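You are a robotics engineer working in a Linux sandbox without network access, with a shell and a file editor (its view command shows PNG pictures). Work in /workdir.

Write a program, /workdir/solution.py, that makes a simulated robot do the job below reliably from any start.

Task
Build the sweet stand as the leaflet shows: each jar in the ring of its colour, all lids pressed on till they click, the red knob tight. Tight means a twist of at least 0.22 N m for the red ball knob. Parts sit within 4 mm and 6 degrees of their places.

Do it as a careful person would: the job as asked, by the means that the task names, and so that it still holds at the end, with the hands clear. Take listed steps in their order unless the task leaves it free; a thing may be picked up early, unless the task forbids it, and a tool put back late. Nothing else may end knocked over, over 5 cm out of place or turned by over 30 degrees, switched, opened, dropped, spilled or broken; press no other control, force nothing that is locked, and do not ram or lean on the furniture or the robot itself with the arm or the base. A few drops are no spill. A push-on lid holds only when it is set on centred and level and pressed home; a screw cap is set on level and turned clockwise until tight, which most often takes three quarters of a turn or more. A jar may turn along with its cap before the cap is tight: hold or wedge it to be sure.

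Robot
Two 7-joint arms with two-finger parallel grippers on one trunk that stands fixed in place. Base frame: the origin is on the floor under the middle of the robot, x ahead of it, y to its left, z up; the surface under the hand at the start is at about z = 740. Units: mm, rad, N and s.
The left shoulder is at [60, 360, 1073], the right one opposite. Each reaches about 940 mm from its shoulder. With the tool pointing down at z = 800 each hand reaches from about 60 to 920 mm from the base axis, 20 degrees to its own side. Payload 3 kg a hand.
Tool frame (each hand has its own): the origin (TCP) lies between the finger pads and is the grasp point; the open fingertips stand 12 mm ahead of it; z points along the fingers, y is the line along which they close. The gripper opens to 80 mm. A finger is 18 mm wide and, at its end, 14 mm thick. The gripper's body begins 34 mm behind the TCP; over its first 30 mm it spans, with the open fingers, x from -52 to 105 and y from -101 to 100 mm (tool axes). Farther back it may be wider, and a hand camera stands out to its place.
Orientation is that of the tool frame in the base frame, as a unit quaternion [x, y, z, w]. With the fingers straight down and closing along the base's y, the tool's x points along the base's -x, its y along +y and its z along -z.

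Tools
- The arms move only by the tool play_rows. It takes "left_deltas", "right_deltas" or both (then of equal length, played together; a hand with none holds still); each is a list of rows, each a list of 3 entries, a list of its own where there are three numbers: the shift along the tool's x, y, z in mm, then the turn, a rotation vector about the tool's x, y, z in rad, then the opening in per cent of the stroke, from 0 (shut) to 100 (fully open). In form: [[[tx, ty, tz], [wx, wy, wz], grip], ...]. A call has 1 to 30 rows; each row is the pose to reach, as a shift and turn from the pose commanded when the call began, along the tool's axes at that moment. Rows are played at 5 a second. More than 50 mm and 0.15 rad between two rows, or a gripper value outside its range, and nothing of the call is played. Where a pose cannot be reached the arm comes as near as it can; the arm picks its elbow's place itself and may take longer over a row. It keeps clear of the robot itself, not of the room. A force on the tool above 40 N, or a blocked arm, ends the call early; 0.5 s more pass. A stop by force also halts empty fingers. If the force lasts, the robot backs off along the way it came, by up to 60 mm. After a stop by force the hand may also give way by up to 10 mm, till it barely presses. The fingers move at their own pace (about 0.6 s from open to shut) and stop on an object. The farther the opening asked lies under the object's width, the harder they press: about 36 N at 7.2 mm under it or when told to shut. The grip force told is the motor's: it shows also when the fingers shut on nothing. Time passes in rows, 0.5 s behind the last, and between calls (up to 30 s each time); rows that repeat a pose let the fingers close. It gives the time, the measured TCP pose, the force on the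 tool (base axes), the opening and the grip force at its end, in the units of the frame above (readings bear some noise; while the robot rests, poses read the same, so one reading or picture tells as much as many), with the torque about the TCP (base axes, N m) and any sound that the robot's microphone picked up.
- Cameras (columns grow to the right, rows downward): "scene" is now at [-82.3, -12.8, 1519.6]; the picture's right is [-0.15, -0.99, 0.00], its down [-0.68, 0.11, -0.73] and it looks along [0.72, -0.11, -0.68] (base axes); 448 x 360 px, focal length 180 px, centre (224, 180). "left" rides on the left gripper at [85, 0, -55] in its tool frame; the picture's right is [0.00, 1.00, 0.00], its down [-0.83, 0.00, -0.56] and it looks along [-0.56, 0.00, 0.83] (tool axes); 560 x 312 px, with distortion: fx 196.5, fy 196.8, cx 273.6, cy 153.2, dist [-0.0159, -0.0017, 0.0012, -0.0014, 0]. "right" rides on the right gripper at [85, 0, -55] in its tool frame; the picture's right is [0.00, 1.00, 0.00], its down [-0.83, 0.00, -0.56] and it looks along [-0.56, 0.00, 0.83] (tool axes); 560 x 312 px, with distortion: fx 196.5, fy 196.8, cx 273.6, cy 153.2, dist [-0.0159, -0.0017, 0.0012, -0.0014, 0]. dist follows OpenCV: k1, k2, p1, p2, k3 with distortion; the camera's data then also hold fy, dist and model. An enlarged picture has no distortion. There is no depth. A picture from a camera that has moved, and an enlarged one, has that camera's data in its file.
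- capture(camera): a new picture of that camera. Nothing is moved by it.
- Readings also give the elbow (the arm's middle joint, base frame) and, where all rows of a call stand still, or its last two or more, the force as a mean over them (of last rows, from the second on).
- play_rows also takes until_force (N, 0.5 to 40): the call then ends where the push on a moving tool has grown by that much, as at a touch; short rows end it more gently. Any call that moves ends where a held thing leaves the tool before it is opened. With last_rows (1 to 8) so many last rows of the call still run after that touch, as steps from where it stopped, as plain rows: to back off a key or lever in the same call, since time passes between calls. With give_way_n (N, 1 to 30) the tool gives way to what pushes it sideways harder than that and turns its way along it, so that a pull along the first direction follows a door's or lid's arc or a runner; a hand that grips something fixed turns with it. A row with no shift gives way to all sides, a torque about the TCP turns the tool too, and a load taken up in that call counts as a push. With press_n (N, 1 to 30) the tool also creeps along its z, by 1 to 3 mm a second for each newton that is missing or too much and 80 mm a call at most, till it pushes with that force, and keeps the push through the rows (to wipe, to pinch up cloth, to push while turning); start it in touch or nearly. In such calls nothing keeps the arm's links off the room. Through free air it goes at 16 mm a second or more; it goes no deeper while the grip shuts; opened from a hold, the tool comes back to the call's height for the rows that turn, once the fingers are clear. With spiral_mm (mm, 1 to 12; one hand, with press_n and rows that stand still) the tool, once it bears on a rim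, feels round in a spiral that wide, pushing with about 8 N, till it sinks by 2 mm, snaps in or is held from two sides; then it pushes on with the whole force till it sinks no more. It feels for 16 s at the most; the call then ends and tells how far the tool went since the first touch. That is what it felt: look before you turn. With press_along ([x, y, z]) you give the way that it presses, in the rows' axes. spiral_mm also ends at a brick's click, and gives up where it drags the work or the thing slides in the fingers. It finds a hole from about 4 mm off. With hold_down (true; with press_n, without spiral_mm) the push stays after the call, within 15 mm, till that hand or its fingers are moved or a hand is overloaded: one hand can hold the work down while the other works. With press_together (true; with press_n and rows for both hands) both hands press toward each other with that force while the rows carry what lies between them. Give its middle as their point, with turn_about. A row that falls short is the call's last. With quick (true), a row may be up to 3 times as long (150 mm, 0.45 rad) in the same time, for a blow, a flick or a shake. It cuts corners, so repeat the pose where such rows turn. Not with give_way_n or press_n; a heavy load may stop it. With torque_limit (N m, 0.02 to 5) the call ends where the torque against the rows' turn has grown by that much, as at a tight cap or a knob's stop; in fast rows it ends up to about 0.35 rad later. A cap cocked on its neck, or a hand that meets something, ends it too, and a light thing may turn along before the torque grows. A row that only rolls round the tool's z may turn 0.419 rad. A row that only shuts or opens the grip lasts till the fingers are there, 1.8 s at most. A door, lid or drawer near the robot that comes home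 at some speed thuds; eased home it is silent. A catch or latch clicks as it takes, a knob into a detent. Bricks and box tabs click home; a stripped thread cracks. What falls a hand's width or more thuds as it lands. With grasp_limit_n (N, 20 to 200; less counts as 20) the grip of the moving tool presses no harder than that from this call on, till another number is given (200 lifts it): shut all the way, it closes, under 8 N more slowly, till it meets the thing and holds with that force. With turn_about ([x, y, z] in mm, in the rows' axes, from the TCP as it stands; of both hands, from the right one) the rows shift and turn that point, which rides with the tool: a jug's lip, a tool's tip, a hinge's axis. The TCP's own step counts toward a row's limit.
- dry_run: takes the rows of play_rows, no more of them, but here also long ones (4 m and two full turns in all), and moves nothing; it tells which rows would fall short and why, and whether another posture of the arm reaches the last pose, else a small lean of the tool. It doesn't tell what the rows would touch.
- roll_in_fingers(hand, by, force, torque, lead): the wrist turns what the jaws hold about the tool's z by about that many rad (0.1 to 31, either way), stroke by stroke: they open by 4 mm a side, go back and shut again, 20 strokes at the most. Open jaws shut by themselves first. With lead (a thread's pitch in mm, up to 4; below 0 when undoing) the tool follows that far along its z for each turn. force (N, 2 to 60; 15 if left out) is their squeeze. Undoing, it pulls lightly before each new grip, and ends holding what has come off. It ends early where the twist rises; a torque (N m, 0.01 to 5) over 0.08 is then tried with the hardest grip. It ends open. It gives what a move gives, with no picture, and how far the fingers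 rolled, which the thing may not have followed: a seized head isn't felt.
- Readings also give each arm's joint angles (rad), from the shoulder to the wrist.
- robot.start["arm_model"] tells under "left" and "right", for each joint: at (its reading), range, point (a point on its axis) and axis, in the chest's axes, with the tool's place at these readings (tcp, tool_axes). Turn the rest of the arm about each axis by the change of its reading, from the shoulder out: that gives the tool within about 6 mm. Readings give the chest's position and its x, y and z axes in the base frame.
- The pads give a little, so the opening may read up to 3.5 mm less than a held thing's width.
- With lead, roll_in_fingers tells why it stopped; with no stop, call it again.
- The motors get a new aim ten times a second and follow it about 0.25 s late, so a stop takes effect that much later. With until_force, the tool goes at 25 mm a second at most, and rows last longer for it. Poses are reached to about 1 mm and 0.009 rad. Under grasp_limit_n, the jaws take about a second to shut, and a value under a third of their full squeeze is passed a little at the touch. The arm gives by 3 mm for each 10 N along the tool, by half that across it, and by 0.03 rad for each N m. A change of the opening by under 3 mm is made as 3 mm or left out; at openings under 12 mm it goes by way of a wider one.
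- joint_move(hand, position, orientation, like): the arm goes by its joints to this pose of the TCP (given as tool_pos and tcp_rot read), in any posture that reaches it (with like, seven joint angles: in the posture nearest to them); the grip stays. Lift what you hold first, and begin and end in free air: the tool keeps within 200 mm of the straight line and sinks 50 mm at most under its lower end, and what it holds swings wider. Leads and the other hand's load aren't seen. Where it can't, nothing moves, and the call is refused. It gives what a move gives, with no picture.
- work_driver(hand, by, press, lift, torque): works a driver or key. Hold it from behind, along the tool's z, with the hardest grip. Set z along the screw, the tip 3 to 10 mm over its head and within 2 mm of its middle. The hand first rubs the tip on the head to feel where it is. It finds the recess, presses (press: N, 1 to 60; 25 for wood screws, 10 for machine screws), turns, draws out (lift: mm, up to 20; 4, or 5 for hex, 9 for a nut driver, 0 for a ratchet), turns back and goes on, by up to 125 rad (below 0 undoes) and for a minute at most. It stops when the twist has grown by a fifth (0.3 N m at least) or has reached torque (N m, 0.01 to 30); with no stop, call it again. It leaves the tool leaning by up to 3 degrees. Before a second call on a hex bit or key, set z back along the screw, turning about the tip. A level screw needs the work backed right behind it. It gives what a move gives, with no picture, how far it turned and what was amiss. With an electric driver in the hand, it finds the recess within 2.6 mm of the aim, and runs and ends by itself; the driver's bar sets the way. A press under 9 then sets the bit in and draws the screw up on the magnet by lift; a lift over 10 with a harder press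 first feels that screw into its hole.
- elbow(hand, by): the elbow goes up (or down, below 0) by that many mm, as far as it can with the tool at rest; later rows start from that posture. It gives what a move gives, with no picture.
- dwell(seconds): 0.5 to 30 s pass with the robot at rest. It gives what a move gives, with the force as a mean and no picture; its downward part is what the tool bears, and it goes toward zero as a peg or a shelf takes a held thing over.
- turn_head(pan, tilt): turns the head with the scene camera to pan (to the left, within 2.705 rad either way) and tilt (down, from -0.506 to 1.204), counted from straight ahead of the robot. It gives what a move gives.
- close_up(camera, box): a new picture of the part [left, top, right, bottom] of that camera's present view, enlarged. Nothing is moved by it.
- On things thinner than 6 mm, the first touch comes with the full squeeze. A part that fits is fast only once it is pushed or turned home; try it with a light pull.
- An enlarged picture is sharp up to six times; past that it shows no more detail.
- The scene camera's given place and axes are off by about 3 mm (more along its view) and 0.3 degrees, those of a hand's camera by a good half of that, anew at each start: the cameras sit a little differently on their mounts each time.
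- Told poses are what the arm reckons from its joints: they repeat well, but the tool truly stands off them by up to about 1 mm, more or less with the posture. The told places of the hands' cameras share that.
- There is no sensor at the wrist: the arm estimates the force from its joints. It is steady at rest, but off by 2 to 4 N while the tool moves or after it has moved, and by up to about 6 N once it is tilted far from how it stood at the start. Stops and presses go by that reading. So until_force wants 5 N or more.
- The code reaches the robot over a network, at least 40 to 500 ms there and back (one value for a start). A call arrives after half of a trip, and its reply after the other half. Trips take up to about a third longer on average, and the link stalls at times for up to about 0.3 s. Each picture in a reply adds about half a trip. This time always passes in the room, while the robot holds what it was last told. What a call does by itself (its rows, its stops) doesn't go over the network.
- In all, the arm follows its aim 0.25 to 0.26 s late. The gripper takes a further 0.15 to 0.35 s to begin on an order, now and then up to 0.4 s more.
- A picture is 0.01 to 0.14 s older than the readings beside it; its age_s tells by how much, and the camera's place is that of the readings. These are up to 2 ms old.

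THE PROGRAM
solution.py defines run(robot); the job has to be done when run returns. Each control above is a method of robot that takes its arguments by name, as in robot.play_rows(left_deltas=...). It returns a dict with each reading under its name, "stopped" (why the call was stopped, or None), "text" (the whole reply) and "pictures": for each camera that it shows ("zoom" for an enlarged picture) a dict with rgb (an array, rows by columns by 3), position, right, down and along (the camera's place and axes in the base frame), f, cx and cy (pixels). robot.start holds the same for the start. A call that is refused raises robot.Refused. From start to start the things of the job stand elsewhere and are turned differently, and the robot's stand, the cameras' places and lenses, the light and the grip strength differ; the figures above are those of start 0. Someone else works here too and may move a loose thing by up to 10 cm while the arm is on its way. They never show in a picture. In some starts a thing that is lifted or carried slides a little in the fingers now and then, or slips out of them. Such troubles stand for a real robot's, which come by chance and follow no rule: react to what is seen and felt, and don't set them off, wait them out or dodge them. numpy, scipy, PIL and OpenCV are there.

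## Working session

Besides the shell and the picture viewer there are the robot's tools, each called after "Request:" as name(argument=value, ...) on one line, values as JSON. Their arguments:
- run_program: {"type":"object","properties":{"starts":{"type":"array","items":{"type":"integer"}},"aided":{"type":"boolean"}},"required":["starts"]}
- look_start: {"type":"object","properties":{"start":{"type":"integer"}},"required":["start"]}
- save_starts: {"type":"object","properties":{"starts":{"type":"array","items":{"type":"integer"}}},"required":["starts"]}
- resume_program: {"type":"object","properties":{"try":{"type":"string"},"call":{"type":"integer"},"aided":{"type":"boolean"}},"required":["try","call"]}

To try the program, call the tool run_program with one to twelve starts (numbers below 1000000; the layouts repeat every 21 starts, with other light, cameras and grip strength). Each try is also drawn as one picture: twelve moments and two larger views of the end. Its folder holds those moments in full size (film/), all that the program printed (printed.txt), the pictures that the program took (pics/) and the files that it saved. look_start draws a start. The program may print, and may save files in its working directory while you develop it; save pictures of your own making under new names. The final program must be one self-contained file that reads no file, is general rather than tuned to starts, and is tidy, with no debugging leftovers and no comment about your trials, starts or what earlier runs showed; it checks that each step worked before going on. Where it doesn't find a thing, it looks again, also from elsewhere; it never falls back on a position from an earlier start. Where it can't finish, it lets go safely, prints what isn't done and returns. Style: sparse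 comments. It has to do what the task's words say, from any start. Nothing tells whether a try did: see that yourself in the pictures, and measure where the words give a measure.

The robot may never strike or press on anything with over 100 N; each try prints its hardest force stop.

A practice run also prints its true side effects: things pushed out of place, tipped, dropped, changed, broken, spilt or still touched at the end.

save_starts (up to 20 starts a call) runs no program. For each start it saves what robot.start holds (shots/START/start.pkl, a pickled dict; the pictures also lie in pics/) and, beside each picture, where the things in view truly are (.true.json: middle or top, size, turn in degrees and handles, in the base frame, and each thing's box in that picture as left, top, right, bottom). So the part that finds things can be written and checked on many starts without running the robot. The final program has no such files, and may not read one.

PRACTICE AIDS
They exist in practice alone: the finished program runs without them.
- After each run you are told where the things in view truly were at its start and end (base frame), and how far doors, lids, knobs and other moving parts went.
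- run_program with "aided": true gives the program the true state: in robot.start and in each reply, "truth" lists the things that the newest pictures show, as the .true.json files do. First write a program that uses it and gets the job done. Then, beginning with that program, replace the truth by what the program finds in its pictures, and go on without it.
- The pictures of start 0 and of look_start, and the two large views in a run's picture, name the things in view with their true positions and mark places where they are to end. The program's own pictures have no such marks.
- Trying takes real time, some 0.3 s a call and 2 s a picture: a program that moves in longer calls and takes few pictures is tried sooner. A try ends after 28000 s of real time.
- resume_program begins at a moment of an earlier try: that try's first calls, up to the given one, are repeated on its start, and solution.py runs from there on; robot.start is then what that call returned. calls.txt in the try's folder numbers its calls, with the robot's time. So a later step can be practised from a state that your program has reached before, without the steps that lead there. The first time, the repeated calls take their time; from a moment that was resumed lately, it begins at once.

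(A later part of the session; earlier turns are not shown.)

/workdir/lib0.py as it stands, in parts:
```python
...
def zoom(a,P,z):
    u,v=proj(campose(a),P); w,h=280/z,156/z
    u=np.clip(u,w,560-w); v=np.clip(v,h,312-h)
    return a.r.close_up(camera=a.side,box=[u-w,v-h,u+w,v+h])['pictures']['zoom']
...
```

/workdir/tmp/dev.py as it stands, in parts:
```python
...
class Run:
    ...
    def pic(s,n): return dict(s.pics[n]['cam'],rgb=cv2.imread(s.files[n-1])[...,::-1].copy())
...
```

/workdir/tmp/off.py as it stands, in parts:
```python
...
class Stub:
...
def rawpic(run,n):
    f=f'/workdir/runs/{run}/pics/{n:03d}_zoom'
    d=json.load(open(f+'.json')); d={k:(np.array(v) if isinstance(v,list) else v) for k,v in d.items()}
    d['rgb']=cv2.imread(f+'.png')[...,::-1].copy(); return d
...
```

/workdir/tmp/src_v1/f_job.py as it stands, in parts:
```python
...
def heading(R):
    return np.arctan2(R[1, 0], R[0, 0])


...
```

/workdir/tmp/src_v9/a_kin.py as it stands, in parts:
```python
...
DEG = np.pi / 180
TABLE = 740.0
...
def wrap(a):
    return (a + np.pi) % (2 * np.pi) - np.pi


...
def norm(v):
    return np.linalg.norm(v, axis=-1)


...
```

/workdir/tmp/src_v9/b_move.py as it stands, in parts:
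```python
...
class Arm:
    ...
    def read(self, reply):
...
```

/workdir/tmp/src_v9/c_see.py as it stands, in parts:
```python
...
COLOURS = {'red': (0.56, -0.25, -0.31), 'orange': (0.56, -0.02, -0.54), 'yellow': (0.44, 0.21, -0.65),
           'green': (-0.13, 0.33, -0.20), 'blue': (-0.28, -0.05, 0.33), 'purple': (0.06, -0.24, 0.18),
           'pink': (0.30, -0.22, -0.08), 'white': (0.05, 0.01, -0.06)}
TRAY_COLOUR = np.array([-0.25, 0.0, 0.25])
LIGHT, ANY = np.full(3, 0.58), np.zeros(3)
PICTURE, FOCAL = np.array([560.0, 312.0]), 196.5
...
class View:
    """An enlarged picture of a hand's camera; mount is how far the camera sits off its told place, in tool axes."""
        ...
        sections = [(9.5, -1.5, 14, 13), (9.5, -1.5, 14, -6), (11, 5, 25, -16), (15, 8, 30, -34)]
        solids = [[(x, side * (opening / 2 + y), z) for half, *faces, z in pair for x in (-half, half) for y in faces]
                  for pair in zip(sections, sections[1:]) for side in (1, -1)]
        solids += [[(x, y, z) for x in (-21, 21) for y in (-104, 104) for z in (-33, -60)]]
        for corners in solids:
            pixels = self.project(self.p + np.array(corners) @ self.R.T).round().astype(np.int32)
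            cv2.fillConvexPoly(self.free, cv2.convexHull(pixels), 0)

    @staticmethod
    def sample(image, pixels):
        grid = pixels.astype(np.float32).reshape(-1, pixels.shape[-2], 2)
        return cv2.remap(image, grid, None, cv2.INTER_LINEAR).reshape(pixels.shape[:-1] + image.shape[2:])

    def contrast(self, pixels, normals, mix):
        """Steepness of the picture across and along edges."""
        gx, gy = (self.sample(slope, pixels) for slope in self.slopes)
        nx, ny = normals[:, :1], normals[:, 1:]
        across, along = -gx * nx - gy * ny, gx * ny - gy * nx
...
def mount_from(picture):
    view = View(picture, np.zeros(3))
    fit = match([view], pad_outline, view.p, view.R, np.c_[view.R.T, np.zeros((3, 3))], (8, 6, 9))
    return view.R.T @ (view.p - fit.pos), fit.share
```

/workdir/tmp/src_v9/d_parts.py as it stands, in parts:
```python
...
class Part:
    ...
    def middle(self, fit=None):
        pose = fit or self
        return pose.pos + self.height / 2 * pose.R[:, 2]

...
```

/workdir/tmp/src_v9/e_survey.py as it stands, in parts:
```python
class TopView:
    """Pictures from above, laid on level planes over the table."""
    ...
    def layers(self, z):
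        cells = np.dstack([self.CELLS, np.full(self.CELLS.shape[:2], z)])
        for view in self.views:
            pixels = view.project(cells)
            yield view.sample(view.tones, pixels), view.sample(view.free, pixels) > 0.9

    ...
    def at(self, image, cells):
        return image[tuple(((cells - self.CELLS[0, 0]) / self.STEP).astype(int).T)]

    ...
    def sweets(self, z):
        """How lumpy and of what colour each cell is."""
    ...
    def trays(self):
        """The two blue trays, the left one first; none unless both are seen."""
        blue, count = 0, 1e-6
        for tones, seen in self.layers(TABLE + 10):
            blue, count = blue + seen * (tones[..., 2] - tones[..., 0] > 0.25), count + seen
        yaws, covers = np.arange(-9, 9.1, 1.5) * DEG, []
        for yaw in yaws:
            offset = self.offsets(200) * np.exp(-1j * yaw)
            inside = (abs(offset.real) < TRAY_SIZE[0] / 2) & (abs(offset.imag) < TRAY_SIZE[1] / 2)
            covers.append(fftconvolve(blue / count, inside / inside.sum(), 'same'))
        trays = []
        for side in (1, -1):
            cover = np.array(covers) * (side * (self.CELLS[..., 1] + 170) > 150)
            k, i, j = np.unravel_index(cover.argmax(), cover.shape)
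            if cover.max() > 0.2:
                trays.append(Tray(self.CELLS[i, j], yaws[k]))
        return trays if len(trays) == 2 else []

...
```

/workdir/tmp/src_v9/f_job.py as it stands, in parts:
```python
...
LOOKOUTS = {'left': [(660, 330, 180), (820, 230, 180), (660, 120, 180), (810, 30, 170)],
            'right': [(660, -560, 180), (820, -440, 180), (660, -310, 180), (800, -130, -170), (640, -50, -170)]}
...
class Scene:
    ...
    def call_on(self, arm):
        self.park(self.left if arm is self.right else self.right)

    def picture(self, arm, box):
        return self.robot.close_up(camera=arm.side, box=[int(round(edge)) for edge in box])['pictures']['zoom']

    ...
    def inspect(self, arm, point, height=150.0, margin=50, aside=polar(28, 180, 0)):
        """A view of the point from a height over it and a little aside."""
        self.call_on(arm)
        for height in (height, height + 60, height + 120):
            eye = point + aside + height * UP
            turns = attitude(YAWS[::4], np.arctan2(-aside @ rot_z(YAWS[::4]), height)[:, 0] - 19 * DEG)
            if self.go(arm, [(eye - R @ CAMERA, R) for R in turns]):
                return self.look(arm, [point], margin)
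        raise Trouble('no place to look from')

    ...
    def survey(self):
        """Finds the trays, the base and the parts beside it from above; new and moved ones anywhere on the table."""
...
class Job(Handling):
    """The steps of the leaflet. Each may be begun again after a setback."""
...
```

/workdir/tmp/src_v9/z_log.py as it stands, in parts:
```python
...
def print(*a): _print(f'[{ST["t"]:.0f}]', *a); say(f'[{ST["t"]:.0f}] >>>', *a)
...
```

```bash
cd /workdir; cat tmp/dev.py | head -40; cat > tmp/cast.py <<'E'
exec(open('/workdir/tmp/off.py').read())
import sys
def views_of(run):
    ns=sorted(int(f.split('/')[-1].split('_')[0]) for f in glob.glob(f'/workdir/runs/{run}/pics/*zoom.png'))
    ms=[mount_from(rawpic(run,n)) for n in ns[:2]]
    return [rawpic(run,k) for k in ns[2:11]],ms
if __name__=='__main__':
  runs=sorted(d.split('/')[-1] for d in glob.glob('/workdir/runs/0[234]*'))
  seen=set()
  for run in runs:
    n=run.split('start')[1]
    if run<'023' or n in seen or run[:3] in('025','026','029','030','036','037','038','039'): continue
    seen.add(n)
    try: pics,ms=views_of(run)
    except Exception as e: print(run,e); continue
    views=[View(p,ms[i>=4][0]) for i,p in enumerate(pics)]
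    top=TopView(views); out=[]
    C=top.CELLS
    for sel,mask in ((slice(0,4),(abs(C[...,0]-720)<110)&(abs(C[...,1]-110)<110)),(slice(4,9),(abs(C[...,0]-700)<110)&(abs(C[...,1]+470)<110))):
        tab=[];tr=[]
        for tones,sn in list(top.layers(TABLE))[sel]:
            tab.append(tones[sn&(abs(C[...,1]+170)<110)&(C[...,0]>520)&(C[...,0]<900)])
            t=tones[sn&mask]; tr.append(t)
        tab=np.median(np.vstack(tab),0); tr=np.vstack(tr); br=tr[:,2]-tr[:,0]
        out.append('tab %s %3d  tray b-r p75 %.2f lum %3d'%(np.round(tab-tab.mean(),2),np.exp(tab.mean())-15,np.percentile(br,75),np.exp(np.median(tr[br>np.percentile(br,60)].mean(1)))-15))
    print(run,' | '.join(out),'mount',[round(m[1],2) for m in ms],len(top.trays()),flush=True)
E
time python3 tmp/cast.py
```

```text
import pickle,sys,time,glob
sys.path.insert(0,'/workdir/tmp')
from show import mont
for _f in sorted(glob.glob('/workdir/src/[a-e]_*.py')): exec(compile(open(_f).read(),_f,'exec'))
from scipy.optimize import least_squares
cv2.setNumThreads(1)
np.set_printoptions(precision=2,suppress=True,linewidth=170)
def loadrun(n): return pickle.load(open(f'/workdir/runs/{n}/data.pkl','rb'))
def overlay(pic,view,items,sc=1,blockers=()):
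    im=cv2.resize(pic['rgb'],None,fx=sc,fy=sc,interpolation=cv2.INTER_CUBIC)
    im=np.clip(im*min(3,110/np.median(im)),0,255).astype(np.uint8)
    for outline,pos,R in items:
        for u in view.edges(outline,pos,R,blockers)[1]:
            cv2.circle(im,tuple((((u+.5)*sc-.5)*16).round().astype(int).tolist()),12,(0,255,0),-1,cv2.LINE_AA,4)
    return im
def tfind(T,name): return [t for t in T if name in t['name']]
def tpos(t): return np.array([*t['centre'][:2],t['foot_top_z'][0]])
def bundle(pics,things,m0=np.zeros(6),free_f=False,iters=(6,4,3,2.5,2.5),blockers=()):
    """things: list of [outline,pos,yaw]; returns mount, f scale, things"""
    x=np.r_[m0*[1,1,1,1000,1000,1000],0,np.concatenate([np.r_[p,y/DEG] for _,p,y in things])]
    V=[View(p,m0) for p in pics]
    def setv(x):
        for v,p in zip(V,pics):
            A=np.array([p[k] for k in ('right','down','along')]).T
            v.eye=p['position']+A@x[:3]; v.axes=A@Rotation.from_rotvec(x[3:6]/1000).as_matrix(); v.f=p['f']*(1+x[6]/1000)
    for reach in iters:
        setv(x); obs=[]
        for v in V:
            for k,(o,_,_) in enumerate(things):
                pos,R=x[7+4*k:10+4*k],rot_z(x[10+4*k]*DEG)
                P,u,n,mix=v.edges(o,pos,R,blockers)
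                if len(P)<10: continue
                off,sure=v.offsets(u,n,mix,reach); obs.append((v,k,(P-pos)@R,u+off[:,None]*n,n,np.sqrt(sure)))
        def res(x):
            setv(x)
            return np.concatenate([((v.project(x[7+4*k:10+4*k]+L@rot_z(x[10+4*k]*DEG).T)-u)*n).sum(1)*w for v,k,L,u,n,w in obs]+[x[:3]/5,x[3:6]/5,[x[6]*(.1 if free_f else 100)]])
        r=least_squares(res,x,loss='cauchy',f_scale=.2*reach); x=r.x
    return x,np.median(abs(r.fun))

def mounts(D):
023_start42 tab [ 0.08 -0.01 -0.08] 116  tray b-r p75 0.38 lum  48 | tab [ 0.05 -0.01 -0.05]  80  tray b-r p75 0.44 lum  57 mount [0.94, 0.93] 2
023_start43 tab [ 0.02 -0.01 -0.01] 147  tray b-r p75 0.46 lum  58 | tab [ 0.04 -0.01 -0.03] 113  tray b-r p75 0.55 lum  99 mount [0.82, 0.9] 2
023_start44 tab [ 0.03 -0.02 -0.01] 114  tray b-r p75 0.45 lum  48 | tab [ 0.04 -0.01 -0.03]  98  tray b-r p75 0.49 lum  72 mount [0.87, 0.9] 2
023_start45 tab [ 0.04 -0.03 -0.  ]  87  tray b-r p75 0.47 lum  44 | tab [ 0.04 -0.02 -0.02]  74  tray b-r p75 0.48 lum  49 mount [0.91, 0.9] 2
023_start46 tab [ 0.06 -0.01 -0.05] 155  tray b-r p75 0.38 lum  56 | tab [ 0.1  -0.01 -0.09] 119  tray b-r p75 0.34 lum  91 mount [0.94, 0.89] 2
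023_start47 tab [-0.05 -0.01  0.05] 156  tray b-r p75 0.62 lum  59 | tab [ 0.03 -0.01 -0.01]  90  tray b-r p75 0.58 lum  84 mount [1.0, 0.95] 2
023_start48 tab [ 0.09 -0.   -0.09] 130  tray b-r p75 0.34 lum  54 | tab [ 0.05 -0.   -0.05]  93  tray b-r p75 0.39 lum  58 mount [0.85, 0.9] 2
023_start49 tab [ 0.06  0.   -0.06] 129  tray b-r p75 0.40 lum  54 | tab [ 0.03 -0.   -0.03] 110  tray b-r p75 0.55 lum  86 mount [0.94, 0.89] 2
023_start50 tab [ 0.01 -0.02  0.01]  80  tray b-r p75 0.41 lum  33 | tab [-0.01 -0.01  0.02]  69  tray b-r p75 0.53 lum  47 mount [0.87, 0.95] 2
023_start51 tab [ 0.   -0.01  0.01] 146  tray b-r p75 0.53 lum  63 | tab [ 0.03 -0.01 -0.02] 108  tray b-r p75 0.57 lum  91 mount [0.92, 0.91] 2
023_start52 tab [ 0.05 -0.01 -0.03]  89  tray b-r p75 0.44 lum  38 | tab [ 0.09 -0.02 -0.07]  87  tray b-r p75 0.47 lum  75 mount [0.86, 0.88] 2
024_start53 tab [ 0.01  0.   -0.01] 107  tray b-r p75 0.49 lum  48 | tab [ 0.05 -0.   -0.05]  80  tray b-r p75 0.43 lum  56 mount [0.99, 0.94] 2
024_start54 tab [ 0.04 -0.   -0.04] 133  tray b-r p75 0.43 lum  52 | tab [-0.  0. -0.] 113  tray b-r p75 0.62 lum  96 mount [0.92, 0.93] 2
024_start55 tab [ 0.06  0.02 -0.08] 161  tray b-r p75 0.38 lum  73 | tab [ 0.06 -0.01 -0.06] 123  tray b-r p75 0.50 lum  98 mount [0.94, 0.94] 2
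024_start56 tab [ 0.   -0.01  0.01] 106  tray b-r p75 0.50 lum  47 | tab [ 0.04 -0.01 -0.03]  93  tray b-r p75 0.44 lum  60 mount [0.96, 0.88] 2
024_start57 tab [ 0.02  0.01 -0.03] 107  tray b-r p75 0.38 lum  41 | tab [ 0.07  0.01 -0.07]  83  tray b-r p75 0.46 lum  70 mount [0.95, 0.94] 2
024_start58 tab [ 0.09 -0.01 -0.08] 129  tray b-r p75 0.33 lum  52 | tab [ 0.12  0.   -0.12] 101  tray b-r p75 0.35 lum  87 mount [0.92, 0.96] 2
024_start59 tab [ 0.08 -0.01 -0.06] 138  tray b-r p75 0.35 lum  53 | tab [ 0.07 -0.01 -0.06]  86  tray b-r p75 0.48 lum  69 mount [0.94, 0.93] 2
024_start60 tab [ 0.03 -0.03 -0.  ]  86  tray b-r p75 0.50 lum  41 | tab [ 0.03 -0.03 -0.01]  73  tray b-r p75 0.56 lum  52 mount [0.92, 0.83] 2
024_start61 tab [ 0.02 -0.   -0.02]  99  tray b-r p75 0.39 lum  37 | tab [ 0.05 -0.01 -0.05]  73  tray b-r p75 0.44 lum  55 mount [0.98, 0.91] 2
024_start62 tab [ 0.07 -0.01 -0.06]  80  tray b-r p75 0.34 lum  29 | tab [ 0.11 -0.02 -0.09]  85  tray b-r p75 0.40 lum  76 mount [0.83, 0.85] 2
027_start63 tab [ 0.09 -0.01 -0.08] 118  tray b-r p75 0.36 lum  47 | tab [ 0.09 -0.01 -0.07]  84  tray b-r p75 0.42 lum  66 mount [0.89, 0.91] 2
027_start67 tab [ 0.11 -0.   -0.11] 112  tray b-r p75 0.29 lum  47 | tab [ 0.09  0.   -0.1 ]  85  tray b-r p75 0.42 lum  70 mount [0.8, 0.93] 2
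027_start72 tab [-0.05  0.    0.05] 135  tray b-r p75 0.59 lum  57 | tab [ 0.03 -0.01 -0.02]  96  tray b-r p75 0.56 lum  79 mount [0.85, 0.94] 2
027_start77 tab [ 0.01 -0.02  0.01]  97  tray b-r p75 0.52 lum  46 | tab [ 0.05 -0.01 -0.03]  82  tray b-r p75 0.47 lum  58 mount [0.91, 0.91] 2
028_start81 tab [ 0.   -0.02  0.01]  94  tray b-r p75 0.54 lum  45 | tab [ 0.01 -0.01  0.01]  94  tray b-r p75 0.66 lum  80 mount [0.81, 0.75] 2
028_start83 tab [ 0.06  0.01 -0.07]  93  tray b-r p75 0.31 lum  43 | tab [ 0.08  0.   -0.08]  71  tray b-r p75 0.40 lum  51 mount [0.89, 0.71] 2
031_start64 tab [ 0.08  0.   -0.08] 129  tray b-r p75 0.33 lum  49 | tab [ 0.1  0.  -0.1]  98  tray b-r p75 0.40 lum  83 mount [0.93, 0.85] 2
031_start65 tab [ 0.08  0.01 -0.09] 127  tray b-r p75 0.33 lum  51 | tab [ 0.12 -0.01 -0.11] 108  tray b-r p75 0.39 lum  90 mount [0.85, 0.94] 2
031_start66 tab [ 0.09 -0.01 -0.08] 131  tray b-r p75 0.32 lum  51 | tab [ 0.05 -0.01 -0.04] 100  tray b-r p75 0.48 lum  82 mount [0.98, 0.88] 2
031_start68 tab [ 0.05  0.   -0.06] 139  tray b-r p75 0.43 lum  54 | tab [ 0.11 -0.   -0.11]  95  tray b-r p75 0.38 lum  82 mount [0.94, 0.84] 2
032_start69 tab [ 0.01 -0.01  0.  ] 138  tray b-r p75 0.47 lum  55 | tab [ 0.04 -0.01 -0.03] 109  tray b-r p75 0.55 lum  95 mount [0.91, 0.92] 2
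032_start70 tab [ 0.03 -0.01 -0.02] 108  tray b-r p75 0.44 lum  47 | tab [ 0.04 -0.01 -0.03]  96  tray b-r p75 0.52 lum  73 mount [0.89, 0.91] 2
032_start71 tab [ 0.03 -0.01 -0.02]  72  tray b-r p75 0.36 lum  30 | tab [ 0. -0. -0.]  73  tray b-r p75 0.56 lum  51 mount [0.98, 0.84] 2
032_start73 tab [ 0.04 -0.02 -0.02]  86  tray b-r p75 0.47 lum  41 | tab [ 0.07 -0.02 -0.05]  89  tray b-r p75 0.42 lum  58 mount [0.94, 0.81] 2
032_start74 tab [ 0.04 -0.01 -0.04]  78  tray b-r p75 0.43 lum  38 | tab [ 0.09 -0.01 -0.07]  77  tray b-r p75 0.42 lum  50 mount [0.89, 0.78] 2
032_start75 tab [ 0.07 -0.01 -0.07] 141  tray b-r p75 0.36 lum  56 | tab [ 0.04 -0.02 -0.02] 104  tray b-r p75 0.55 lum  86 mount [0.81, 0.88] 2
032_start76 tab [ 0.01 -0.01 -0.  ] 164  tray b-r p75 0.48 lum  71 | tab [-0.01 -0.01  0.02] 109  tray b-r p75 0.59 lum  77 mount [0.95, 0.94] 2
032_start78 tab [ 0.05 -0.01 -0.04] 121  tray b-r p75 0.35 lum  42 | tab [ 0.04 -0.   -0.04] 109  tray b-r p75 0.51 lum  85 mount [0.83, 0.84] 2
033_start79 tab [ 0.07 -0.01 -0.06] 116  tray b-r p75 0.35 lum  46 | tab [ 0.08 -0.01 -0.06]  91  tray b-r p75 0.45 lum  75 mount [0.91, 0.81] 2
033_start80 tab [ 0.02  0.01 -0.02] 171  tray b-r p75 0.44 lum  65 | tab [ 0.06  0.   -0.07] 110  tray b-r p75 0.50 lum  95 mount [0.78, 0.92] 2
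033_start82 tab [ 0.04 -0.01 -0.03] 121  tray b-r p75 0.36 lum  46 | tab [ 0.04 -0.02 -0.02]  93  tray b-r p75 0.44 lum  68 mount [0.88, 0.83] 2
034_start100 tab [ 0.05 -0.02 -0.03]  88  tray b-r p75 0.41 lum  41 | tab [ 0.08 -0.02 -0.06]  71  tray b-r p75 0.42 lum  48 mount [0.93, 0.9] 2
034_start101 tab [ 0.05 -0.   -0.05]  91  tray b-r p75 0.39 lum  42 | tab [ 0.11 -0.01 -0.1 ]  79  tray b-r p75 0.34 lum  56 mount [0.86, 0.9] 2
034_start102 tab [ 0.05 -0.   -0.05] 136  tray b-r p75 0.42 lum  64 | tab [ 0.05 -0.01 -0.04] 106  tray b-r p75 0.52 lum  87 mount [0.92, 0.94] 2
034_start103 tab [ 0.12 -0.02 -0.1 ] 108  tray b-r p75 0.24 lum  43 | tab [ 0.13 -0.02 -0.11]  90  tray b-r p75 0.36 lum  74 mount [0.81, 0.86] 2
034_start104 tab [-0.01 -0.01  0.02]  82  tray b-r p75 0.45 lum  35 | tab [ 0.02 -0.02  0.  ]  74  tray b-r p75 0.55 lum  56 mount [0.85, 0.91] 2
034_start105 tab [ 0.01  0.   -0.01] 186  tray b-r p75 0.47 lum  79 | tab [ 0.05  0.   -0.05] 130  tray b-r p75 0.50 lum 104 mount [0.84, 0.9] 2
034_start106 tab [ 0.02  0.   -0.02] 120  tray b-r p75 0.44 lum  48 | tab [ 0.05 -0.   -0.05]  91  tray b-r p75 0.50 lum  80 mount [0.78, 0.9] 2
034_start107 tab [ 0.07 -0.02 -0.05] 112  tray b-r p75 0.41 lum  45 | tab [ 0.07 -0.02 -0.06] 102  tray b-r p75 0.47 lum  86 mount [0.88, 0.91] 2
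034_start108 tab [-0.02  0.    0.01] 122  tray b-r p75 0.52 lum  49 | tab [ 0.05 -0.01 -0.04]  97  tray b-r p75 0.51 lum  77 mount [0.86, 0.89] 2
034_start109 tab [ 0.05  0.   -0.06] 167  tray b-r p75 0.38 lum  70 | tab [ 0.01  0.03 -0.04] 125  tray b-r p75 0.55 lum 101 mount [0.88, 0.91] 2
034_start110 tab [ 0.05 -0.   -0.05]  78  tray b-r p75 0.42 lum  38 | tab [ 0.1  -0.01 -0.1 ]  70  tray b-r p75 0.37 lum  46 mount [0.97, 0.9] 2
034_start111 tab [ 0.06 -0.01 -0.04] 128  tray b-r p75 0.40 lum  48 | tab [ 0.08 -0.01 -0.07] 102  tray b-r p75 0.45 lum  89 mount [0.95, 0.96] 2
035_start112 tab [ 0.06  0.01 -0.06] 139  tray b-r p75 0.38 lum  52 | tab [ 0.12 -0.01 -0.11] 119  tray b-r p75 0.38 lum 105 mount [0.84, 0.91] 2
035_start113 tab [ 0.05 -0.   -0.05]  68  tray b-r p75 0.32 lum  31 | tab [ 0.07 -0.01 -0.06]  65  tray b-r p75 0.43 lum  46 mount [0.9, 0.97] 2
035_start114 tab [ 0.03 -0.   -0.03] 108  tray b-r p75 0.42 lum  45 | tab [ 0.06 -0.   -0.06]  94  tray b-r p75 0.47 lum  73 mount [0.88, 0.93] 2
035_start115 tab [ 0.02 -0.01 -0.01] 117  tray b-r p75 0.49 lum  58 | tab [ 0.05 -0.01 -0.03] 101  tray b-r p75 0.52 lum  82 mount [0.84, 0.96] 2
035_start116 tab [ 0.01 -0.02  0.  ] 124  tray b-r p75 0.46 lum  48 | tab [ 0.01 -0.02  0.01] 103  tray b-r p75 0.58 lum  79 mount [0.89, 0.93] 2
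035_start117 tab [ 0.01 -0.01 -0.  ] 133  tray b-r p75 0.48 lum  49 | tab [-0.   -0.    0.01] 101  tray b-r p75 0.61 lum  87 mount [0.87, 0.91] 2
035_start118 tab [ 0.05 -0.02 -0.03] 106  tray b-r p75 0.44 lum  48 | tab [ 0.05 -0.01 -0.04]  86  tray b-r p75 0.51 lum  68 mount [0.95, 0.94] 2
035_start119 tab [ 0.09 -0.03 -0.06] 101  tray b-r p75 0.36 lum  52 | tab [ 0.08 -0.02 -0.07]  85  tray b-r p75 0.43 lum  64 mount [0.91, 0.92] 2
035_start120 tab [-0.   -0.01  0.01] 130  tray b-r p75 0.44 lum  45 | tab [ 0. -0. -0.]  96  tray b-r p75 0.58 lum  72 mount [0.91, 0.94] 2
040_start121 tab [ 0.02 -0.   -0.02]  83  tray b-r p75 0.43 lum  37 | tab [ 0.03  0.   -0.03]  73  tray b-r p75 0.47 lum  48 mount [0.92, 0.92] 2
040_start122 tab [ 0.05 -0.01 -0.05]  81  tray b-r p75 0.36 lum  39 | tab [ 0.08 -0.01 -0.06]  73  tray b-r p75 0.44 lum  50 mount [0.99, 0.88] 2
040_start123 tab [ 0.07 -0.01 -0.07] 141  tray b-r p75 0.40 lum  63 | tab [ 0.08 -0.01 -0.07] 115  tray b-r p75 0.47 lum  90 mount [0.91, 0.81] 2
040_start124 tab [ 0.05 -0.01 -0.04] 113  tray b-r p75 0.37 lum  41 | tab [ 0.08 -0.02 -0.06]  98  tray b-r p75 0.45 lum  81 mount [0.97, 0.88] 2
040_start125 tab [ 0.05 -0.03 -0.02]  78  tray b-r p75 0.36 lum  33 | tab [ 0.05 -0.02 -0.03]  63  tray b-r p75 0.45 lum  44 mount [0.88, 0.88] 2
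040_start126 tab [ 0.06  0.01 -0.07] 126  tray b-r p75 0.37 lum  48 | tab [ 0.03  0.01 -0.04]  88  tray b-r p75 0.43 lum  56 mount [0.91, 0.98] 2
040_start127 tab [ 0.06 -0.01 -0.05]  70  tray b-r p75 0.37 lum  35 | tab [ 0.09 -0.01 -0.08]  78  tray b-r p75 0.38 lum  54 mount [0.97, 0.87] 2
040_start128 tab [ 0.03 -0.01 -0.02] 136  tray b-r p75 0.44 lum  57 | tab [ 0.05 -0.03 -0.02] 112  tray b-r p75 0.54 lum  92 mount [0.88, 0.93] 2
040_start129 tab [ 0.02 -0.   -0.02] 125  tray b-r p75 0.44 lum  51 | tab [ 0.06 -0.02 -0.04] 105  tray b-r p75 0.51 lum  81 mount [0.84, 0.88] 2
040_start130 tab [ 0.04 -0.   -0.04] 135  tray b-r p75 0.41 lum  54 | tab [ 0.07 -0.   -0.07] 100  tray b-r p75 0.44 lum  81 mount [0.95, 0.89] 2
040_start131 tab [ 0.06 -0.01 -0.06] 198  tray b-r p75 0.38 lum  84 | tab [ 0.13 -0.02 -0.11] 111  tray b-r p75 0.36 lum  89 mount [0.85, 0.95] 2
040_start132 tab [ 0.16 -0.02 -0.14]  79  tray b-r p75 0.18 lum  38 | tab [ 0.12 -0.01 -0.12]  71  tray b-r p75 0.32 lum  45 mount [0.88, 0.92] 0
real	0m37.144s
user	0m49.355s
sys	0m1.762s
```

```bash
cd /workdir; grep -n "View(\|mount\|\.tones" src/[a-f]_*.py; cat tmp/thr.py | head -50
```

```text
src/b_move.py:64:        self.mount = np.zeros(3)
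src/c_see.py:73:    """An enlarged picture of a hand's camera; mount is how far the camera sits off its told place, in tool axes."""
src/c_see.py:75:    def __init__(self, picture, mount):
src/c_see.py:79:        self.eye = picture['position'] + self.R @ mount
src/c_see.py:81:        self.tones = np.log(cv2.GaussianBlur(picture['rgb'].astype(np.float32), (0, 0), 1.1) + 15)
src/c_see.py:82:        self.slopes = [cv2.Scharr(self.tones, -1, dx, 1 - dx, scale=1 / 32) for dx in (1, 0)]
src/c_see.py:83:        self.free = np.zeros(self.tones.shape[:2], np.float32)
src/c_see.py:164:    def move(amounts):
src/c_see.py:165:        twist = amounts @ motions
src/c_see.py:206:def mount_from(picture):
src/c_see.py:207:    view = View(picture, np.zeros(3))
src/e_survey.py:16:            yield view.sample(view.tones, pixels), view.sample(view.free, pixels) > 0.9
src/f_job.py:73:        mount, share = mount_from(self.picture(arm, (134, 156, 414, 312)))
src/f_job.py:75:            arm.mount = mount
src/f_job.py:85:        view = View(self.picture(arm, np.r_[corner, corner + size]), arm.mount)
src/f_job.py:128:                    views.append(View(self.picture(arm, (82, 0, 466, 214)), arm.mount))
src/f_job.py:139:            top = TopView(self.overviews)
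src/f_job.py:181:            top = TopView(views)
exec(open('/workdir/tmp/dev.py').read())
for n in sys.argv[1:]:
    r=Run(n); est=None; out={}
    for m in r.matches:
        d=r.pics[m['ns'][0]]
        if m['by']=='find_rod' and m['true']: est=(m['out'][0]-m['true'][0])[:2]; rod=m['true'][0]
        if m['by']=='check_hold' and m['name'] in('long sleeve','upper tier','short sleeve') and m['true'] and ('enter' in d['by'] or 'line_up' in d['by']):
            if m['ns'][0] in out: continue
            out[m['ns'][0]]=f"  #{m['ns'][0]} {m['name'][:5]} {[b for b in d['by'] if b in ('enter','line_up')][0]} rod err {est} hold err {(m['out'][0]-m['true'][0])[:2]} sh {m['out'][2]:.2f} true off {(m['true'][0]-rod)[:2]} z {m['true'][0][2]} tilt {m['true'][2]}"
    print(n); print('\n'.join(out.values()))
```

```bash
cd /workdir; python3 - <<'E'
def sub(p,a,b):
    s=open(p).read(); assert s.count(a)==1,(p,a); open(p,'w').write(s.replace(a,b))
sub('src/b_move.py',"        self.mount = np.zeros(3)\n","        self.mount, self.cast = np.zeros(3), 0\n")
sub('src/c_see.py',"TRAY_COLOUR = np.array([-0.25, 0.0, 0.25])\n","TABLE_COLOUR, TRAY_COLOUR = np.array([[0.05, -0.01, -0.04], [-0.25, 0.0, 0.25]])\n")
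sub('src/c_see.py','''    """An enlarged picture of a hand's camera; mount is how far the camera sits off its told place, in tool axes."""

    def __init__(self, picture, mount):''','''    """An enlarged picture of a hand's camera, which sits off its told place by mount and has a colour cast."""

    def __init__(self, picture, mount, cast=0):''')
sub('src/c_see.py',"(0, 0), 1.1) + 15)\n","(0, 0), 1.1) + 15) - np.float32(cast)\n")
sub('src/f_job.py',"np.r_[corner, corner + size]), arm.mount)","np.r_[corner, corner + size]), arm.mount, arm.cast)")
sub('src/f_job.py','''            self.call_on(arm)
            for x, y, yaw in LOOKOUTS''','''            self.call_on(arm)
            pictures = []
            for x, y, yaw in LOOKOUTS''')
sub('src/f_job.py','''                    views.append(View(self.picture(arm, (82, 0, 466, 214)), arm.mount))
''','''                    pictures.append(self.picture(arm, (82, 0, 466, 214)))
            if pictures:
                arm.cast = TopView([View(picture, arm.mount) for picture in pictures]).cast()
            views += [View(picture, arm.mount, arm.cast) for picture in pictures]
''')
sub('src/e_survey.py','''    @staticmethod
    def slope(''','''    def cast(self):
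        """The colour cast of light and camera, from the grey table, which is the brighter half of what is seen."""
        tones = np.vstack([tones[seen] for tones, seen in self.layers(TABLE)])
        light = tones.mean(1)
        return np.median((tones - light[:, None])[light > np.median(light)], 0) - TABLE_COLOUR

    @staticmethod
    def slope(''')
sub('src/e_survey.py',"tones[..., 2] - tones[..., 0] > 0.25","tones[..., 2] - tones[..., 0] > 0.17")
E
nproc
cat > tmp/stress.py <<'E'
exec(open('/workdir/tmp/off.py').read())
import sys
from multiprocessing import Pool
def alter(pic,mode,rng):
    if mode=='none': return pic
    im=pic['rgb'].astype(np.float32)
    for m in mode.split('+'):
        if m=='warm': im=im*[1.2,1,.8]
        if m=='cold': im=im*[.8,1,1.2]
        if m=='green': im=im*[.93,1.12,.93]
        if m=='dark': im=im*.6
        if m=='bright': im=im*1.45
        if m=='blur': im=cv2.GaussianBlur(im,(0,0),1.0)
        if m=='noise': im=im+cv2.GaussianBlur(rng.normal(0,6,im.shape),(0,0),.7)
    return dict(pic,rgb=np.clip(im,0,255).round().astype(np.uint8))
def surveyed(run,mode):
    rng=np.random.default_rng(0)
    job=Job(Stub(int(run.split('start')[1])))
    ns=sorted(int(f.split('/')[-1].split('_')[0]) for f in glob.glob(f'/workdir/runs/{run}/pics/*zoom.png'))
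    pics=[alter(rawpic(run,n),mode,rng) for n in ns[:11]]
    ms=[mount_from(p) for p in pics[:2]]
    views=[]
    for arm,(m,sh),ps in zip(job.arms,ms,(pics[2:6],pics[6:])):
        arm.mount=m; arm.cast=TopView([View(p,m) for p in ps]).cast(); views+=[View(p,m,arm.cast) for p in ps]
    job.overview=lambda spread:views
    job.ms=ms
    try: job.survey()
    except Trouble as e: job.err=str(e)
    return job
def one(run):
    out=[]
    ref=surveyed(run,'none')
    lumps,cols=TopView(ref.overviews).sweets(TABLE+55); top=TopView(ref.overviews)
    cs={c:top.at(cols,j.pos[:2]) for c,j in ref.jars.items() if j.pos is not None}
    out.append(f"{run} cast {ref.left.cast} {ref.right.cast} missing {[p.name for p in ref.parts if p.pos is None or p.astray]} colour misfit max {max(norm(v-COLOURS[c]) for c,v in cs.items()):.2f} trays {[(t.middle.tolist(),round(t.yaw/DEG,1)) for t in ref.trays]}")
    for mode in MODES:
        j=surveyed(run,mode); bad=[]
        if hasattr(j,'err'): bad.append(j.err)
        else:
            for a,b in zip(ref.parts,j.parts):
                if a.pos is None: continue
                same=[p for p in j.parts if p.name==a.name and p.pos is not None]
                d=min([norm((p.pos-a.pos)[:2]) for p in same],default=-1)
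                if d<0 or d>3: bad.append(f'{a.name} {d:.0f}')
            bad+=[p.name+' astray' for p in j.parts if p.astray and p.pos is not None]
            bad+=[f'tray {norm(s.middle-t.middle):.0f}' for s,t in zip(ref.trays,j.trays) if norm(s.middle-t.middle)>5]
            if abs(wrap(heading(j.base.R)-heading(ref.base.R)))>DEG: bad.append('turn')
        bad+=[f'mount {b[1]:.2f} {norm(a[0]-b[0]):.1f}' for a,b in zip(ref.ms,j.ms) if b[1]<.55 or norm(a[0]-b[0])>.7]
        if bad: out.append(f'     {mode}: {bad}')
    return '\n'.join(out),cs
def allruns():
    seen=set();o=[]
    for run in sorted(d.split('/')[-1] for d in glob.glob('/workdir/runs/0*')):
        n=run.split('start')[1]
        if run<'023' or n in seen or run[:3] in('025','026','029','030','036','037','038','039'): continue
        seen.add(n); o.append(run)
    return o
if __name__=='__main__':
    MODES=[m for m in sys.argv[1].split(',') if m]
    runs=sys.argv[2:] or allruns(); C=[]
    with Pool(4) as p:
        for s,cs in p.imap(one,runs): print(s,flush=True); C.append(cs)
    for c in COLOURS:
        a=np.array([x[c] for x in C if c in x]); print(c,a.mean(0),a.std(0),COLOURS[c])
E
export OMP_NUM_THREADS=1 OPENBLAS_NUM_THREADS=1; time python3 tmp/stress.py ""
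```

```text
2
023_start42 cast [ 0.02  0.01 -0.03] [-0.02  0.01  0.01] missing [] colour misfit max 0.06 trays [([712.0, 144.0], np.float64(0.0)), ([696.0, -454.0], np.float64(0.0))]
023_start43 cast [-0.03 -0.    0.03] [-0.05  0.01  0.04] missing [] colour misfit max 0.08 trays [([716.0, 104.0], np.float64(-3.0)), ([716.0, -500.0], np.float64(0.0))]
023_start44 cast [-0.04  0.01  0.03] [-0.03  0.01  0.03] missing [] colour misfit max 0.06 trays [([724.0, 104.0], np.float64(-1.5)), ([716.0, -508.0], np.float64(-4.5))]
023_start45 cast [-0.04 -0.01  0.05] [-0.04 -0.    0.04] missing [] colour misfit max 0.07 trays [([724.0, 114.0], np.float64(-3.0)), ([716.0, -504.0], np.float64(1.5))]
023_start46 cast [ 0.01  0.   -0.01] [ 0.02  0.   -0.02] missing [] colour misfit max 0.07 trays [([732.0, 158.0], np.float64(1.5)), ([708.0, -450.0], np.float64(1.5))]
023_start47 cast [-0.1  0.   0.1] [-0.06 -0.01  0.06] missing [] colour misfit max 0.04 trays [([714.0, 150.0], np.float64(0.0)), ([696.0, -454.0], np.float64(1.5))]
023_start48 cast [ 0.03  0.01 -0.04] [-0.02  0.02  0.  ] missing [] colour misfit max 0.06 trays [([718.0, 118.0], np.float64(1.5)), ([720.0, -510.0], np.float64(6.0))]
023_start49 cast [-0.    0.01 -0.01] [-0.05  0.01  0.04] missing ['lid'] colour misfit max 0.08 trays [([718.0, 108.0], np.float64(0.0)), ([716.0, -514.0], np.float64(-1.5))]
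023_start50 cast [-0.05 -0.01  0.05] [-0.09  0.    0.08] missing [] colour misfit max 0.08 trays [([774.0, 114.0], np.float64(-4.5)), ([772.0, -500.0], np.float64(3.0))]
023_start51 cast [-0.06 -0.    0.06] [-0.05 -0.    0.05] missing [] colour misfit max 0.06 trays [([718.0, 178.0], np.float64(0.0)), ([722.0, -448.0], np.float64(4.5))]
023_start52 cast [-0.02  0.    0.01] [-0.01  0.    0.  ] missing [] colour misfit max 0.05 trays [([714.0, 98.0], np.float64(0.0)), ([700.0, -512.0], np.float64(0.0))]
024_start53 cast [-0.05  0.01  0.03] [-0.03  0.02  0.01] missing [] colour misfit max 0.07 trays [([710.0, 108.0], np.float64(3.0)), ([718.0, -510.0], np.float64(-1.5))]
024_start54 cast [-0.01  0.01  0.  ] [-0.08  0.02  0.06] missing [] colour misfit max 0.05 trays [([714.0, 102.0], np.float64(0.0)), ([700.0, -516.0], np.float64(-6.0))]
024_start55 cast [ 0.01  0.03 -0.04] [-0.02  0.01  0.01] missing [] colour misfit max 0.12 trays [([714.0, 100.0], np.float64(0.0)), ([696.0, -500.0], np.float64(-3.0))]
024_start56 cast [-0.05  0.    0.05] [-0.04  0.01  0.03] missing [] colour misfit max 0.08 trays [([720.0, 100.0], np.float64(-4.5)), ([696.0, -510.0], np.float64(0.0))]
024_start57 cast [-0.04  0.02  0.01] [-0.03  0.02  0.01] missing [] colour misfit max 0.07 trays [([780.0, 106.0], np.float64(0.0)), ([754.0, -512.0], np.float64(-4.5))]
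024_start58 cast [ 0.03  0.01 -0.04] [ 0.04  0.02 -0.06] missing [] colour misfit max 0.07 trays [([724.0, 98.0], np.float64(-1.5)), ([714.0, -502.0], np.float64(0.0))]
024_start59 cast [ 0.02  0.   -0.02] [-0.01  0.01  0.  ] missing [] colour misfit max 0.08 trays [([718.0, 108.0], np.float64(3.0)), ([710.0, -498.0], np.float64(-3.0))]
024_start60 cast [-0.03 -0.01  0.04] [-0.07 -0.01  0.07] missing [] colour misfit max 0.07 trays [([714.0, 148.0], np.float64(0.0)), ([696.0, -450.0], np.float64(0.0))]
024_start61 cast [-0.04  0.01  0.02] [-0.04  0.01  0.03] missing [] colour misfit max 0.09 trays [([774.0, 100.0], np.float64(-6.0)), ([748.0, -516.0], np.float64(-1.5))]
024_start62 cast [ 0.02  0.   -0.02] [ 0.02  0.   -0.02] missing [] colour misfit max 0.06 trays [([766.0, 106.0], np.float64(0.0)), ([758.0, -512.0], np.float64(1.5))]
027_start63 cast [ 0.03 -0.   -0.03] [ 0.01  0.   -0.01] missing [] colour misfit max 0.07 trays [([712.0, 144.0], np.float64(0.0)), ([696.0, -454.0], np.float64(0.0))]
027_start67 cast [ 0.05  0.01 -0.06] [ 0.02  0.01 -0.03] missing [] colour misfit max 0.04 trays [([730.0, 160.0], np.float64(1.5)), ([708.0, -450.0], np.float64(1.5))]
027_start72 cast [-0.11  0.02  0.09] [-0.06  0.    0.05] missing [] colour misfit max 0.07 trays [([720.0, 178.0], np.float64(0.0)), ([720.0, -448.0], np.float64(4.5))]
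027_start77 cast [-0.05 -0.    0.05] [-0.04  0.01  0.03] missing [] colour misfit max 0.08 trays [([718.0, 100.0], np.float64(-4.5)), ([696.0, -508.0], np.float64(0.0))]
028_start81 cast [-0.06 -0.    0.06] [-0.09  0.    0.09] missing [] colour misfit max 0.05 trays [([716.0, 148.0], np.float64(0.0)), ([698.0, -450.0], np.float64(0.0))]
028_start83 cast [ 0.02  0.02 -0.04] [-0.    0.03 -0.03] missing [] colour misfit max 0.09 trays [([766.0, 106.0], np.float64(0.0)), ([758.0, -512.0], np.float64(1.5))]
031_start64 cast [ 0.03  0.01 -0.04] [ 0.02  0.02 -0.04] missing [] colour misfit max 0.06 trays [([716.0, 102.0], np.float64(-3.0)), ([716.0, -500.0], np.float64(0.0))]
031_start65 cast [ 0.03  0.02 -0.05] [ 0.04  0.01 -0.05] missing [] colour misfit max 0.04 trays [([722.0, 104.0], np.float64(-1.5)), ([716.0, -506.0], np.float64(-4.5))]
031_start66 cast [ 0.04 -0.   -0.04] [-0.03  0.01  0.02] missing [] colour misfit max 0.05 trays [([722.0, 114.0], np.float64(-3.0)), ([714.0, -504.0], np.float64(1.5))]
031_start68 cast [-0.    0.01 -0.01] [ 0.03  0.01 -0.04] missing [] colour misfit max 0.05 trays [([716.0, 150.0], np.float64(0.0)), ([696.0, -452.0], np.float64(1.5))]
032_start69 cast [-0.05  0.01  0.04] [-0.05  0.01  0.04] missing [] colour misfit max 0.07 trays [([718.0, 118.0], np.float64(1.5)), ([722.0, -508.0], np.float64(6.0))]
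032_start70 cast [-0.03  0.    0.02] [-0.05  0.01  0.04] missing [] colour misfit max 0.06 trays [([716.0, 108.0], np.float64(0.0)), ([716.0, -512.0], np.float64(-1.5))]
032_start71 cast [-0.02  0.    0.02] [-0.09  0.02  0.07] missing [] colour misfit max 0.08 trays [([776.0, 114.0], np.float64(-6.0)), ([774.0, -504.0], np.float64(3.0))]
032_start73 cast [-0.02 -0.    0.03] [-0.02  0.    0.01] missing [] colour misfit max 0.05 trays [([714.0, 100.0], np.float64(0.0)), ([700.0, -510.0], np.float64(0.0))]
032_start74 cast [-0.02  0.01  0.01] [ 0.    0.01 -0.01] missing [] colour misfit max 0.07 trays [([710.0, 110.0], np.float64(3.0)), ([718.0, -506.0], np.float64(-1.5))]
032_start75 cast [ 0.02  0.   -0.03] [-0.04 -0.    0.04] missing [] colour misfit max 0.05 trays [([716.0, 98.0], np.float64(0.0)), ([702.0, -516.0], np.float64(-6.0))]
032_start76 cast [-0.05  0.01  0.04] [-0.08  0.01  0.08] missing [] colour misfit max 0.06 trays [([714.0, 100.0], np.float64(0.0)), ([694.0, -500.0], np.float64(-3.0))]
032_start78 cast [-0.01  0.    0.  ] [-0.04  0.01  0.03] missing [] colour misfit max 0.07 trays [([782.0, 106.0], np.float64(1.5)), ([754.0, -512.0], np.float64(-4.5))]
033_start79 cast [ 0.02  0.   -0.02] [-0.  0. -0.] missing [] colour misfit max 0.06 trays [([724.0, 98.0], np.float64(-1.5)), ([718.0, -502.0], np.float64(0.0))]
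033_start80 cast [-0.04  0.02  0.02] [-0.03  0.02  0.01] missing [] colour misfit max 0.08 trays [([718.0, 108.0], np.float64(3.0)), ([712.0, -498.0], np.float64(-3.0))]
033_start82 cast [-0.02  0.    0.01] [-0.06  0.    0.06] missing [] colour misfit max 0.09 trays [([772.0, 98.0], np.float64(-6.0)), ([746.0, -516.0], np.float64(0.0))]
034_start100 cast [-0.01 -0.    0.01] [ 0. -0. -0.] missing [] colour misfit max 0.10 trays [([722.0, 98.0], np.float64(-1.5)), ([714.0, -502.0], np.float64(0.0))]
034_start101 cast [ 0.    0.01 -0.01] [ 0.03  0.01 -0.04] missing [] colour misfit max 0.07 trays [([718.0, 108.0], np.float64(3.0)), ([712.0, -498.0], np.float64(-3.0))]
034_start102 cast [-0.01  0.01 -0.01] [-0.03  0.01  0.03] missing [] colour misfit max 0.06 trays [([716.0, 148.0], np.float64(0.0)), ([698.0, -452.0], np.float64(0.0))]
034_start103 cast [ 0.07 -0.01 -0.06] [ 0.05  0.   -0.05] missing [] colour misfit max 0.04 trays [([776.0, 98.0], np.float64(-6.0)), ([748.0, -518.0], np.float64(-1.5))]
034_start104 cast [-0.06  0.    0.06] [-0.07 -0.01  0.08] missing [] colour misfit max 0.08 trays [([766.0, 106.0], np.float64(0.0)), ([758.0, -514.0], np.float64(1.5))]
034_start105 cast [-0.05  0.01  0.03] [-0.03  0.01  0.01] missing [] colour misfit max 0.07 trays [([714.0, 144.0], np.float64(0.0)), ([698.0, -454.0], np.float64(0.0))]
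034_start106 cast [-0.03  0.01  0.02] [-0.03  0.01  0.01] missing [] colour misfit max 0.06 trays [([716.0, 100.0], np.float64(-3.0)), ([714.0, -502.0], np.float64(0.0))]
034_start107 cast [ 0. -0. -0.] [-0.01  0.    0.01] missing [] colour misfit max 0.06 trays [([722.0, 104.0], np.float64(-1.5)), ([718.0, -508.0], np.float64(-4.5))]
034_start108 cast [-0.07  0.01  0.05] [-0.03  0.01  0.03] missing [] colour misfit max 0.06 trays [([724.0, 114.0], np.float64(-3.0)), ([716.0, -504.0], np.float64(1.5))]
034_start109 cast [ 0.    0.01 -0.02] [-0.07  0.04  0.03] missing [] colour misfit max 0.05 trays [([732.0, 160.0], np.float64(1.5)), ([706.0, -448.0], np.float64(1.5))]
034_start110 cast [-0.01  0.01 -0.  ] [ 0.03  0.01 -0.04] missing [] colour misfit max 0.08 trays [([716.0, 150.0], np.float64(0.0)), ([696.0, -454.0], np.float64(1.5))]
034_start111 cast [ 0.  0. -0.] [-0.  0. -0.] missing [] colour misfit max 0.06 trays [([720.0, 118.0], np.float64(1.5)), ([722.0, -510.0], np.float64(6.0))]
035_start112 cast [ 0.    0.02 -0.02] [ 0.03  0.01 -0.03] missing [] colour misfit max 0.06 trays [([716.0, 108.0], np.float64(0.0)), ([718.0, -514.0], np.float64(-1.5))]
035_start113 cast [ 0.01  0.01 -0.01] [-0.01  0.01  0.01] missing [] colour misfit max 0.08 trays [([776.0, 114.0], np.float64(-6.0)), ([770.0, -502.0], np.float64(4.5))]
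035_start114 cast [-0.03  0.01  0.02] [-0.03  0.01  0.02] missing [] colour misfit max 0.07 trays [([720.0, 178.0], np.float64(0.0)), ([720.0, -448.0], np.float64(4.5))]
035_start115 cast [-0.04  0.01  0.03] [-0.03  0.    0.03] missing [] colour misfit max 0.08 trays [([716.0, 98.0], np.float64(0.0)), ([702.0, -508.0], np.float64(0.0))]
035_start116 cast [-0.05  0.    0.04] [-0.07 -0.    0.07] missing [] colour misfit max 0.07 trays [([710.0, 110.0], np.float64(3.0)), ([720.0, -506.0], np.float64(-1.5))]
035_start117 cast [-0.04  0.    0.04] [-0.09  0.02  0.07] missing [] colour misfit max 0.06 trays [([714.0, 102.0], np.float64(0.0)), ([702.0, -512.0], np.float64(-6.0))]
035_start118 cast [-0.02  0.    0.02] [-0.02  0.    0.02] missing [] colour misfit max 0.05 trays [([714.0, 98.0], np.float64(0.0)), ([694.0, -502.0], np.float64(-3.0))]
035_start119 cast [ 0.03 -0.01 -0.02] [ 0.01 -0.   -0.01] missing [] colour misfit max 0.06 trays [([720.0, 102.0], np.float64(-4.5)), ([696.0, -512.0], np.float64(0.0))]
035_start120 cast [-0.05  0.    0.05] [-0.08  0.01  0.06] missing [] colour misfit max 0.06 trays [([780.0, 106.0], np.float64(0.0)), ([752.0, -512.0], np.float64(-4.5))]
040_start121 cast [-0.03  0.01  0.01] [-0.04  0.02  0.02] missing [] colour misfit max 0.09 trays [([722.0, 100.0], np.float64(-3.0)), ([714.0, -502.0], np.float64(0.0))]
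040_start122 cast [ 0.02  0.   -0.02] [ 0.    0.01 -0.01] missing [] colour misfit max 0.10 trays [([718.0, 108.0], np.float64(3.0)), ([710.0, -500.0], np.float64(-3.0))]
040_start123 cast [ 0.01  0.01 -0.02] [-0.01  0.    0.  ] missing [] colour misfit max 0.06 trays [([716.0, 150.0], np.float64(0.0)), ([698.0, -450.0], np.float64(0.0))]
040_start124 cast [-0.01 -0.    0.  ] [ 0. -0. -0.] missing [] colour misfit max 0.06 trays [([774.0, 100.0], np.float64(-6.0)), ([748.0, -516.0], np.float64(-1.5))]
040_start125 cast [-0.01 -0.02  0.02] [-0.04 -0.    0.04] missing [] colour misfit max 0.08 trays [([766.0, 106.0], np.float64(0.0)), ([756.0, -514.0], np.float64(1.5))]
040_start126 cast [ 0.01  0.02 -0.02] [-0.05  0.03  0.02] missing [] colour misfit max 0.06 trays [([714.0, 144.0], np.float64(0.0)), ([698.0, -454.0], np.float64(0.0))]
040_start127 cast [ 0.02  0.   -0.02] [ 0.02  0.01 -0.03] missing [] colour misfit max 0.08 trays [([716.0, 102.0], np.float64(-3.0)), ([714.0, -500.0], np.float64(0.0))]
040_start128 cast [-0.02 -0.    0.02] [-0.03 -0.02  0.04] missing [] colour misfit max 0.05 trays [([722.0, 104.0], np.float64(-1.5)), ([716.0, -508.0], np.float64(-4.5))]
040_start129 cast [-0.03  0.01  0.02] [-0.03 -0.    0.03] missing [] colour misfit max 0.06 trays [([724.0, 112.0], np.float64(-3.0)), ([716.0, -504.0], np.float64(1.5))]
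040_start130 cast [-0.02  0.01  0.01] [-0.01  0.01 -0.  ] missing [] colour misfit max 0.07 trays [([730.0, 158.0], np.float64(1.5)), ([708.0, -452.0], np.float64(1.5))]
040_start131 cast [ 0.01  0.   -0.02] [ 0.05 -0.   -0.05] missing [] colour misfit max 0.05 trays [([716.0, 150.0], np.float64(0.0)), ([696.0, -454.0], np.float64(1.5))]
040_start132 cast [ 0.12 -0.   -0.12] [ 0.05  0.01 -0.06] missing [] colour misfit max 0.07 trays [([720.0, 118.0], np.float64(1.5)), ([722.0, -510.0], np.float64(6.0))]
red [ 0.58 -0.27 -0.31] [0.03 0.01 0.01] (0.56, -0.25, -0.31)
orange [ 0.56 -0.03 -0.53] [0.02 0.01 0.03] (0.56, -0.02, -0.54)
yellow [ 0.45  0.2  -0.65] [0.02 0.01 0.03] (0.44, 0.21, -0.65)
green [-0.09  0.29 -0.19] [0.01 0.02 0.01] (-0.13, 0.33, -0.2)
blue [-0.28 -0.06  0.34] [0.02 0.   0.02] (-0.28, -0.05, 0.33)
purple [ 0.08 -0.26  0.18] [0.01 0.01 0.01] (0.06, -0.24, 0.18)
pink [ 0.32 -0.23 -0.09] [0.01 0.01 0.01] (0.3, -0.22, -0.08)
white [ 0.07 -0.01 -0.06] [0.01 0.   0.01] (0.05, 0.01, -0.06)
real	2m17.123s
user	4m25.619s
sys	0m5.998s
```

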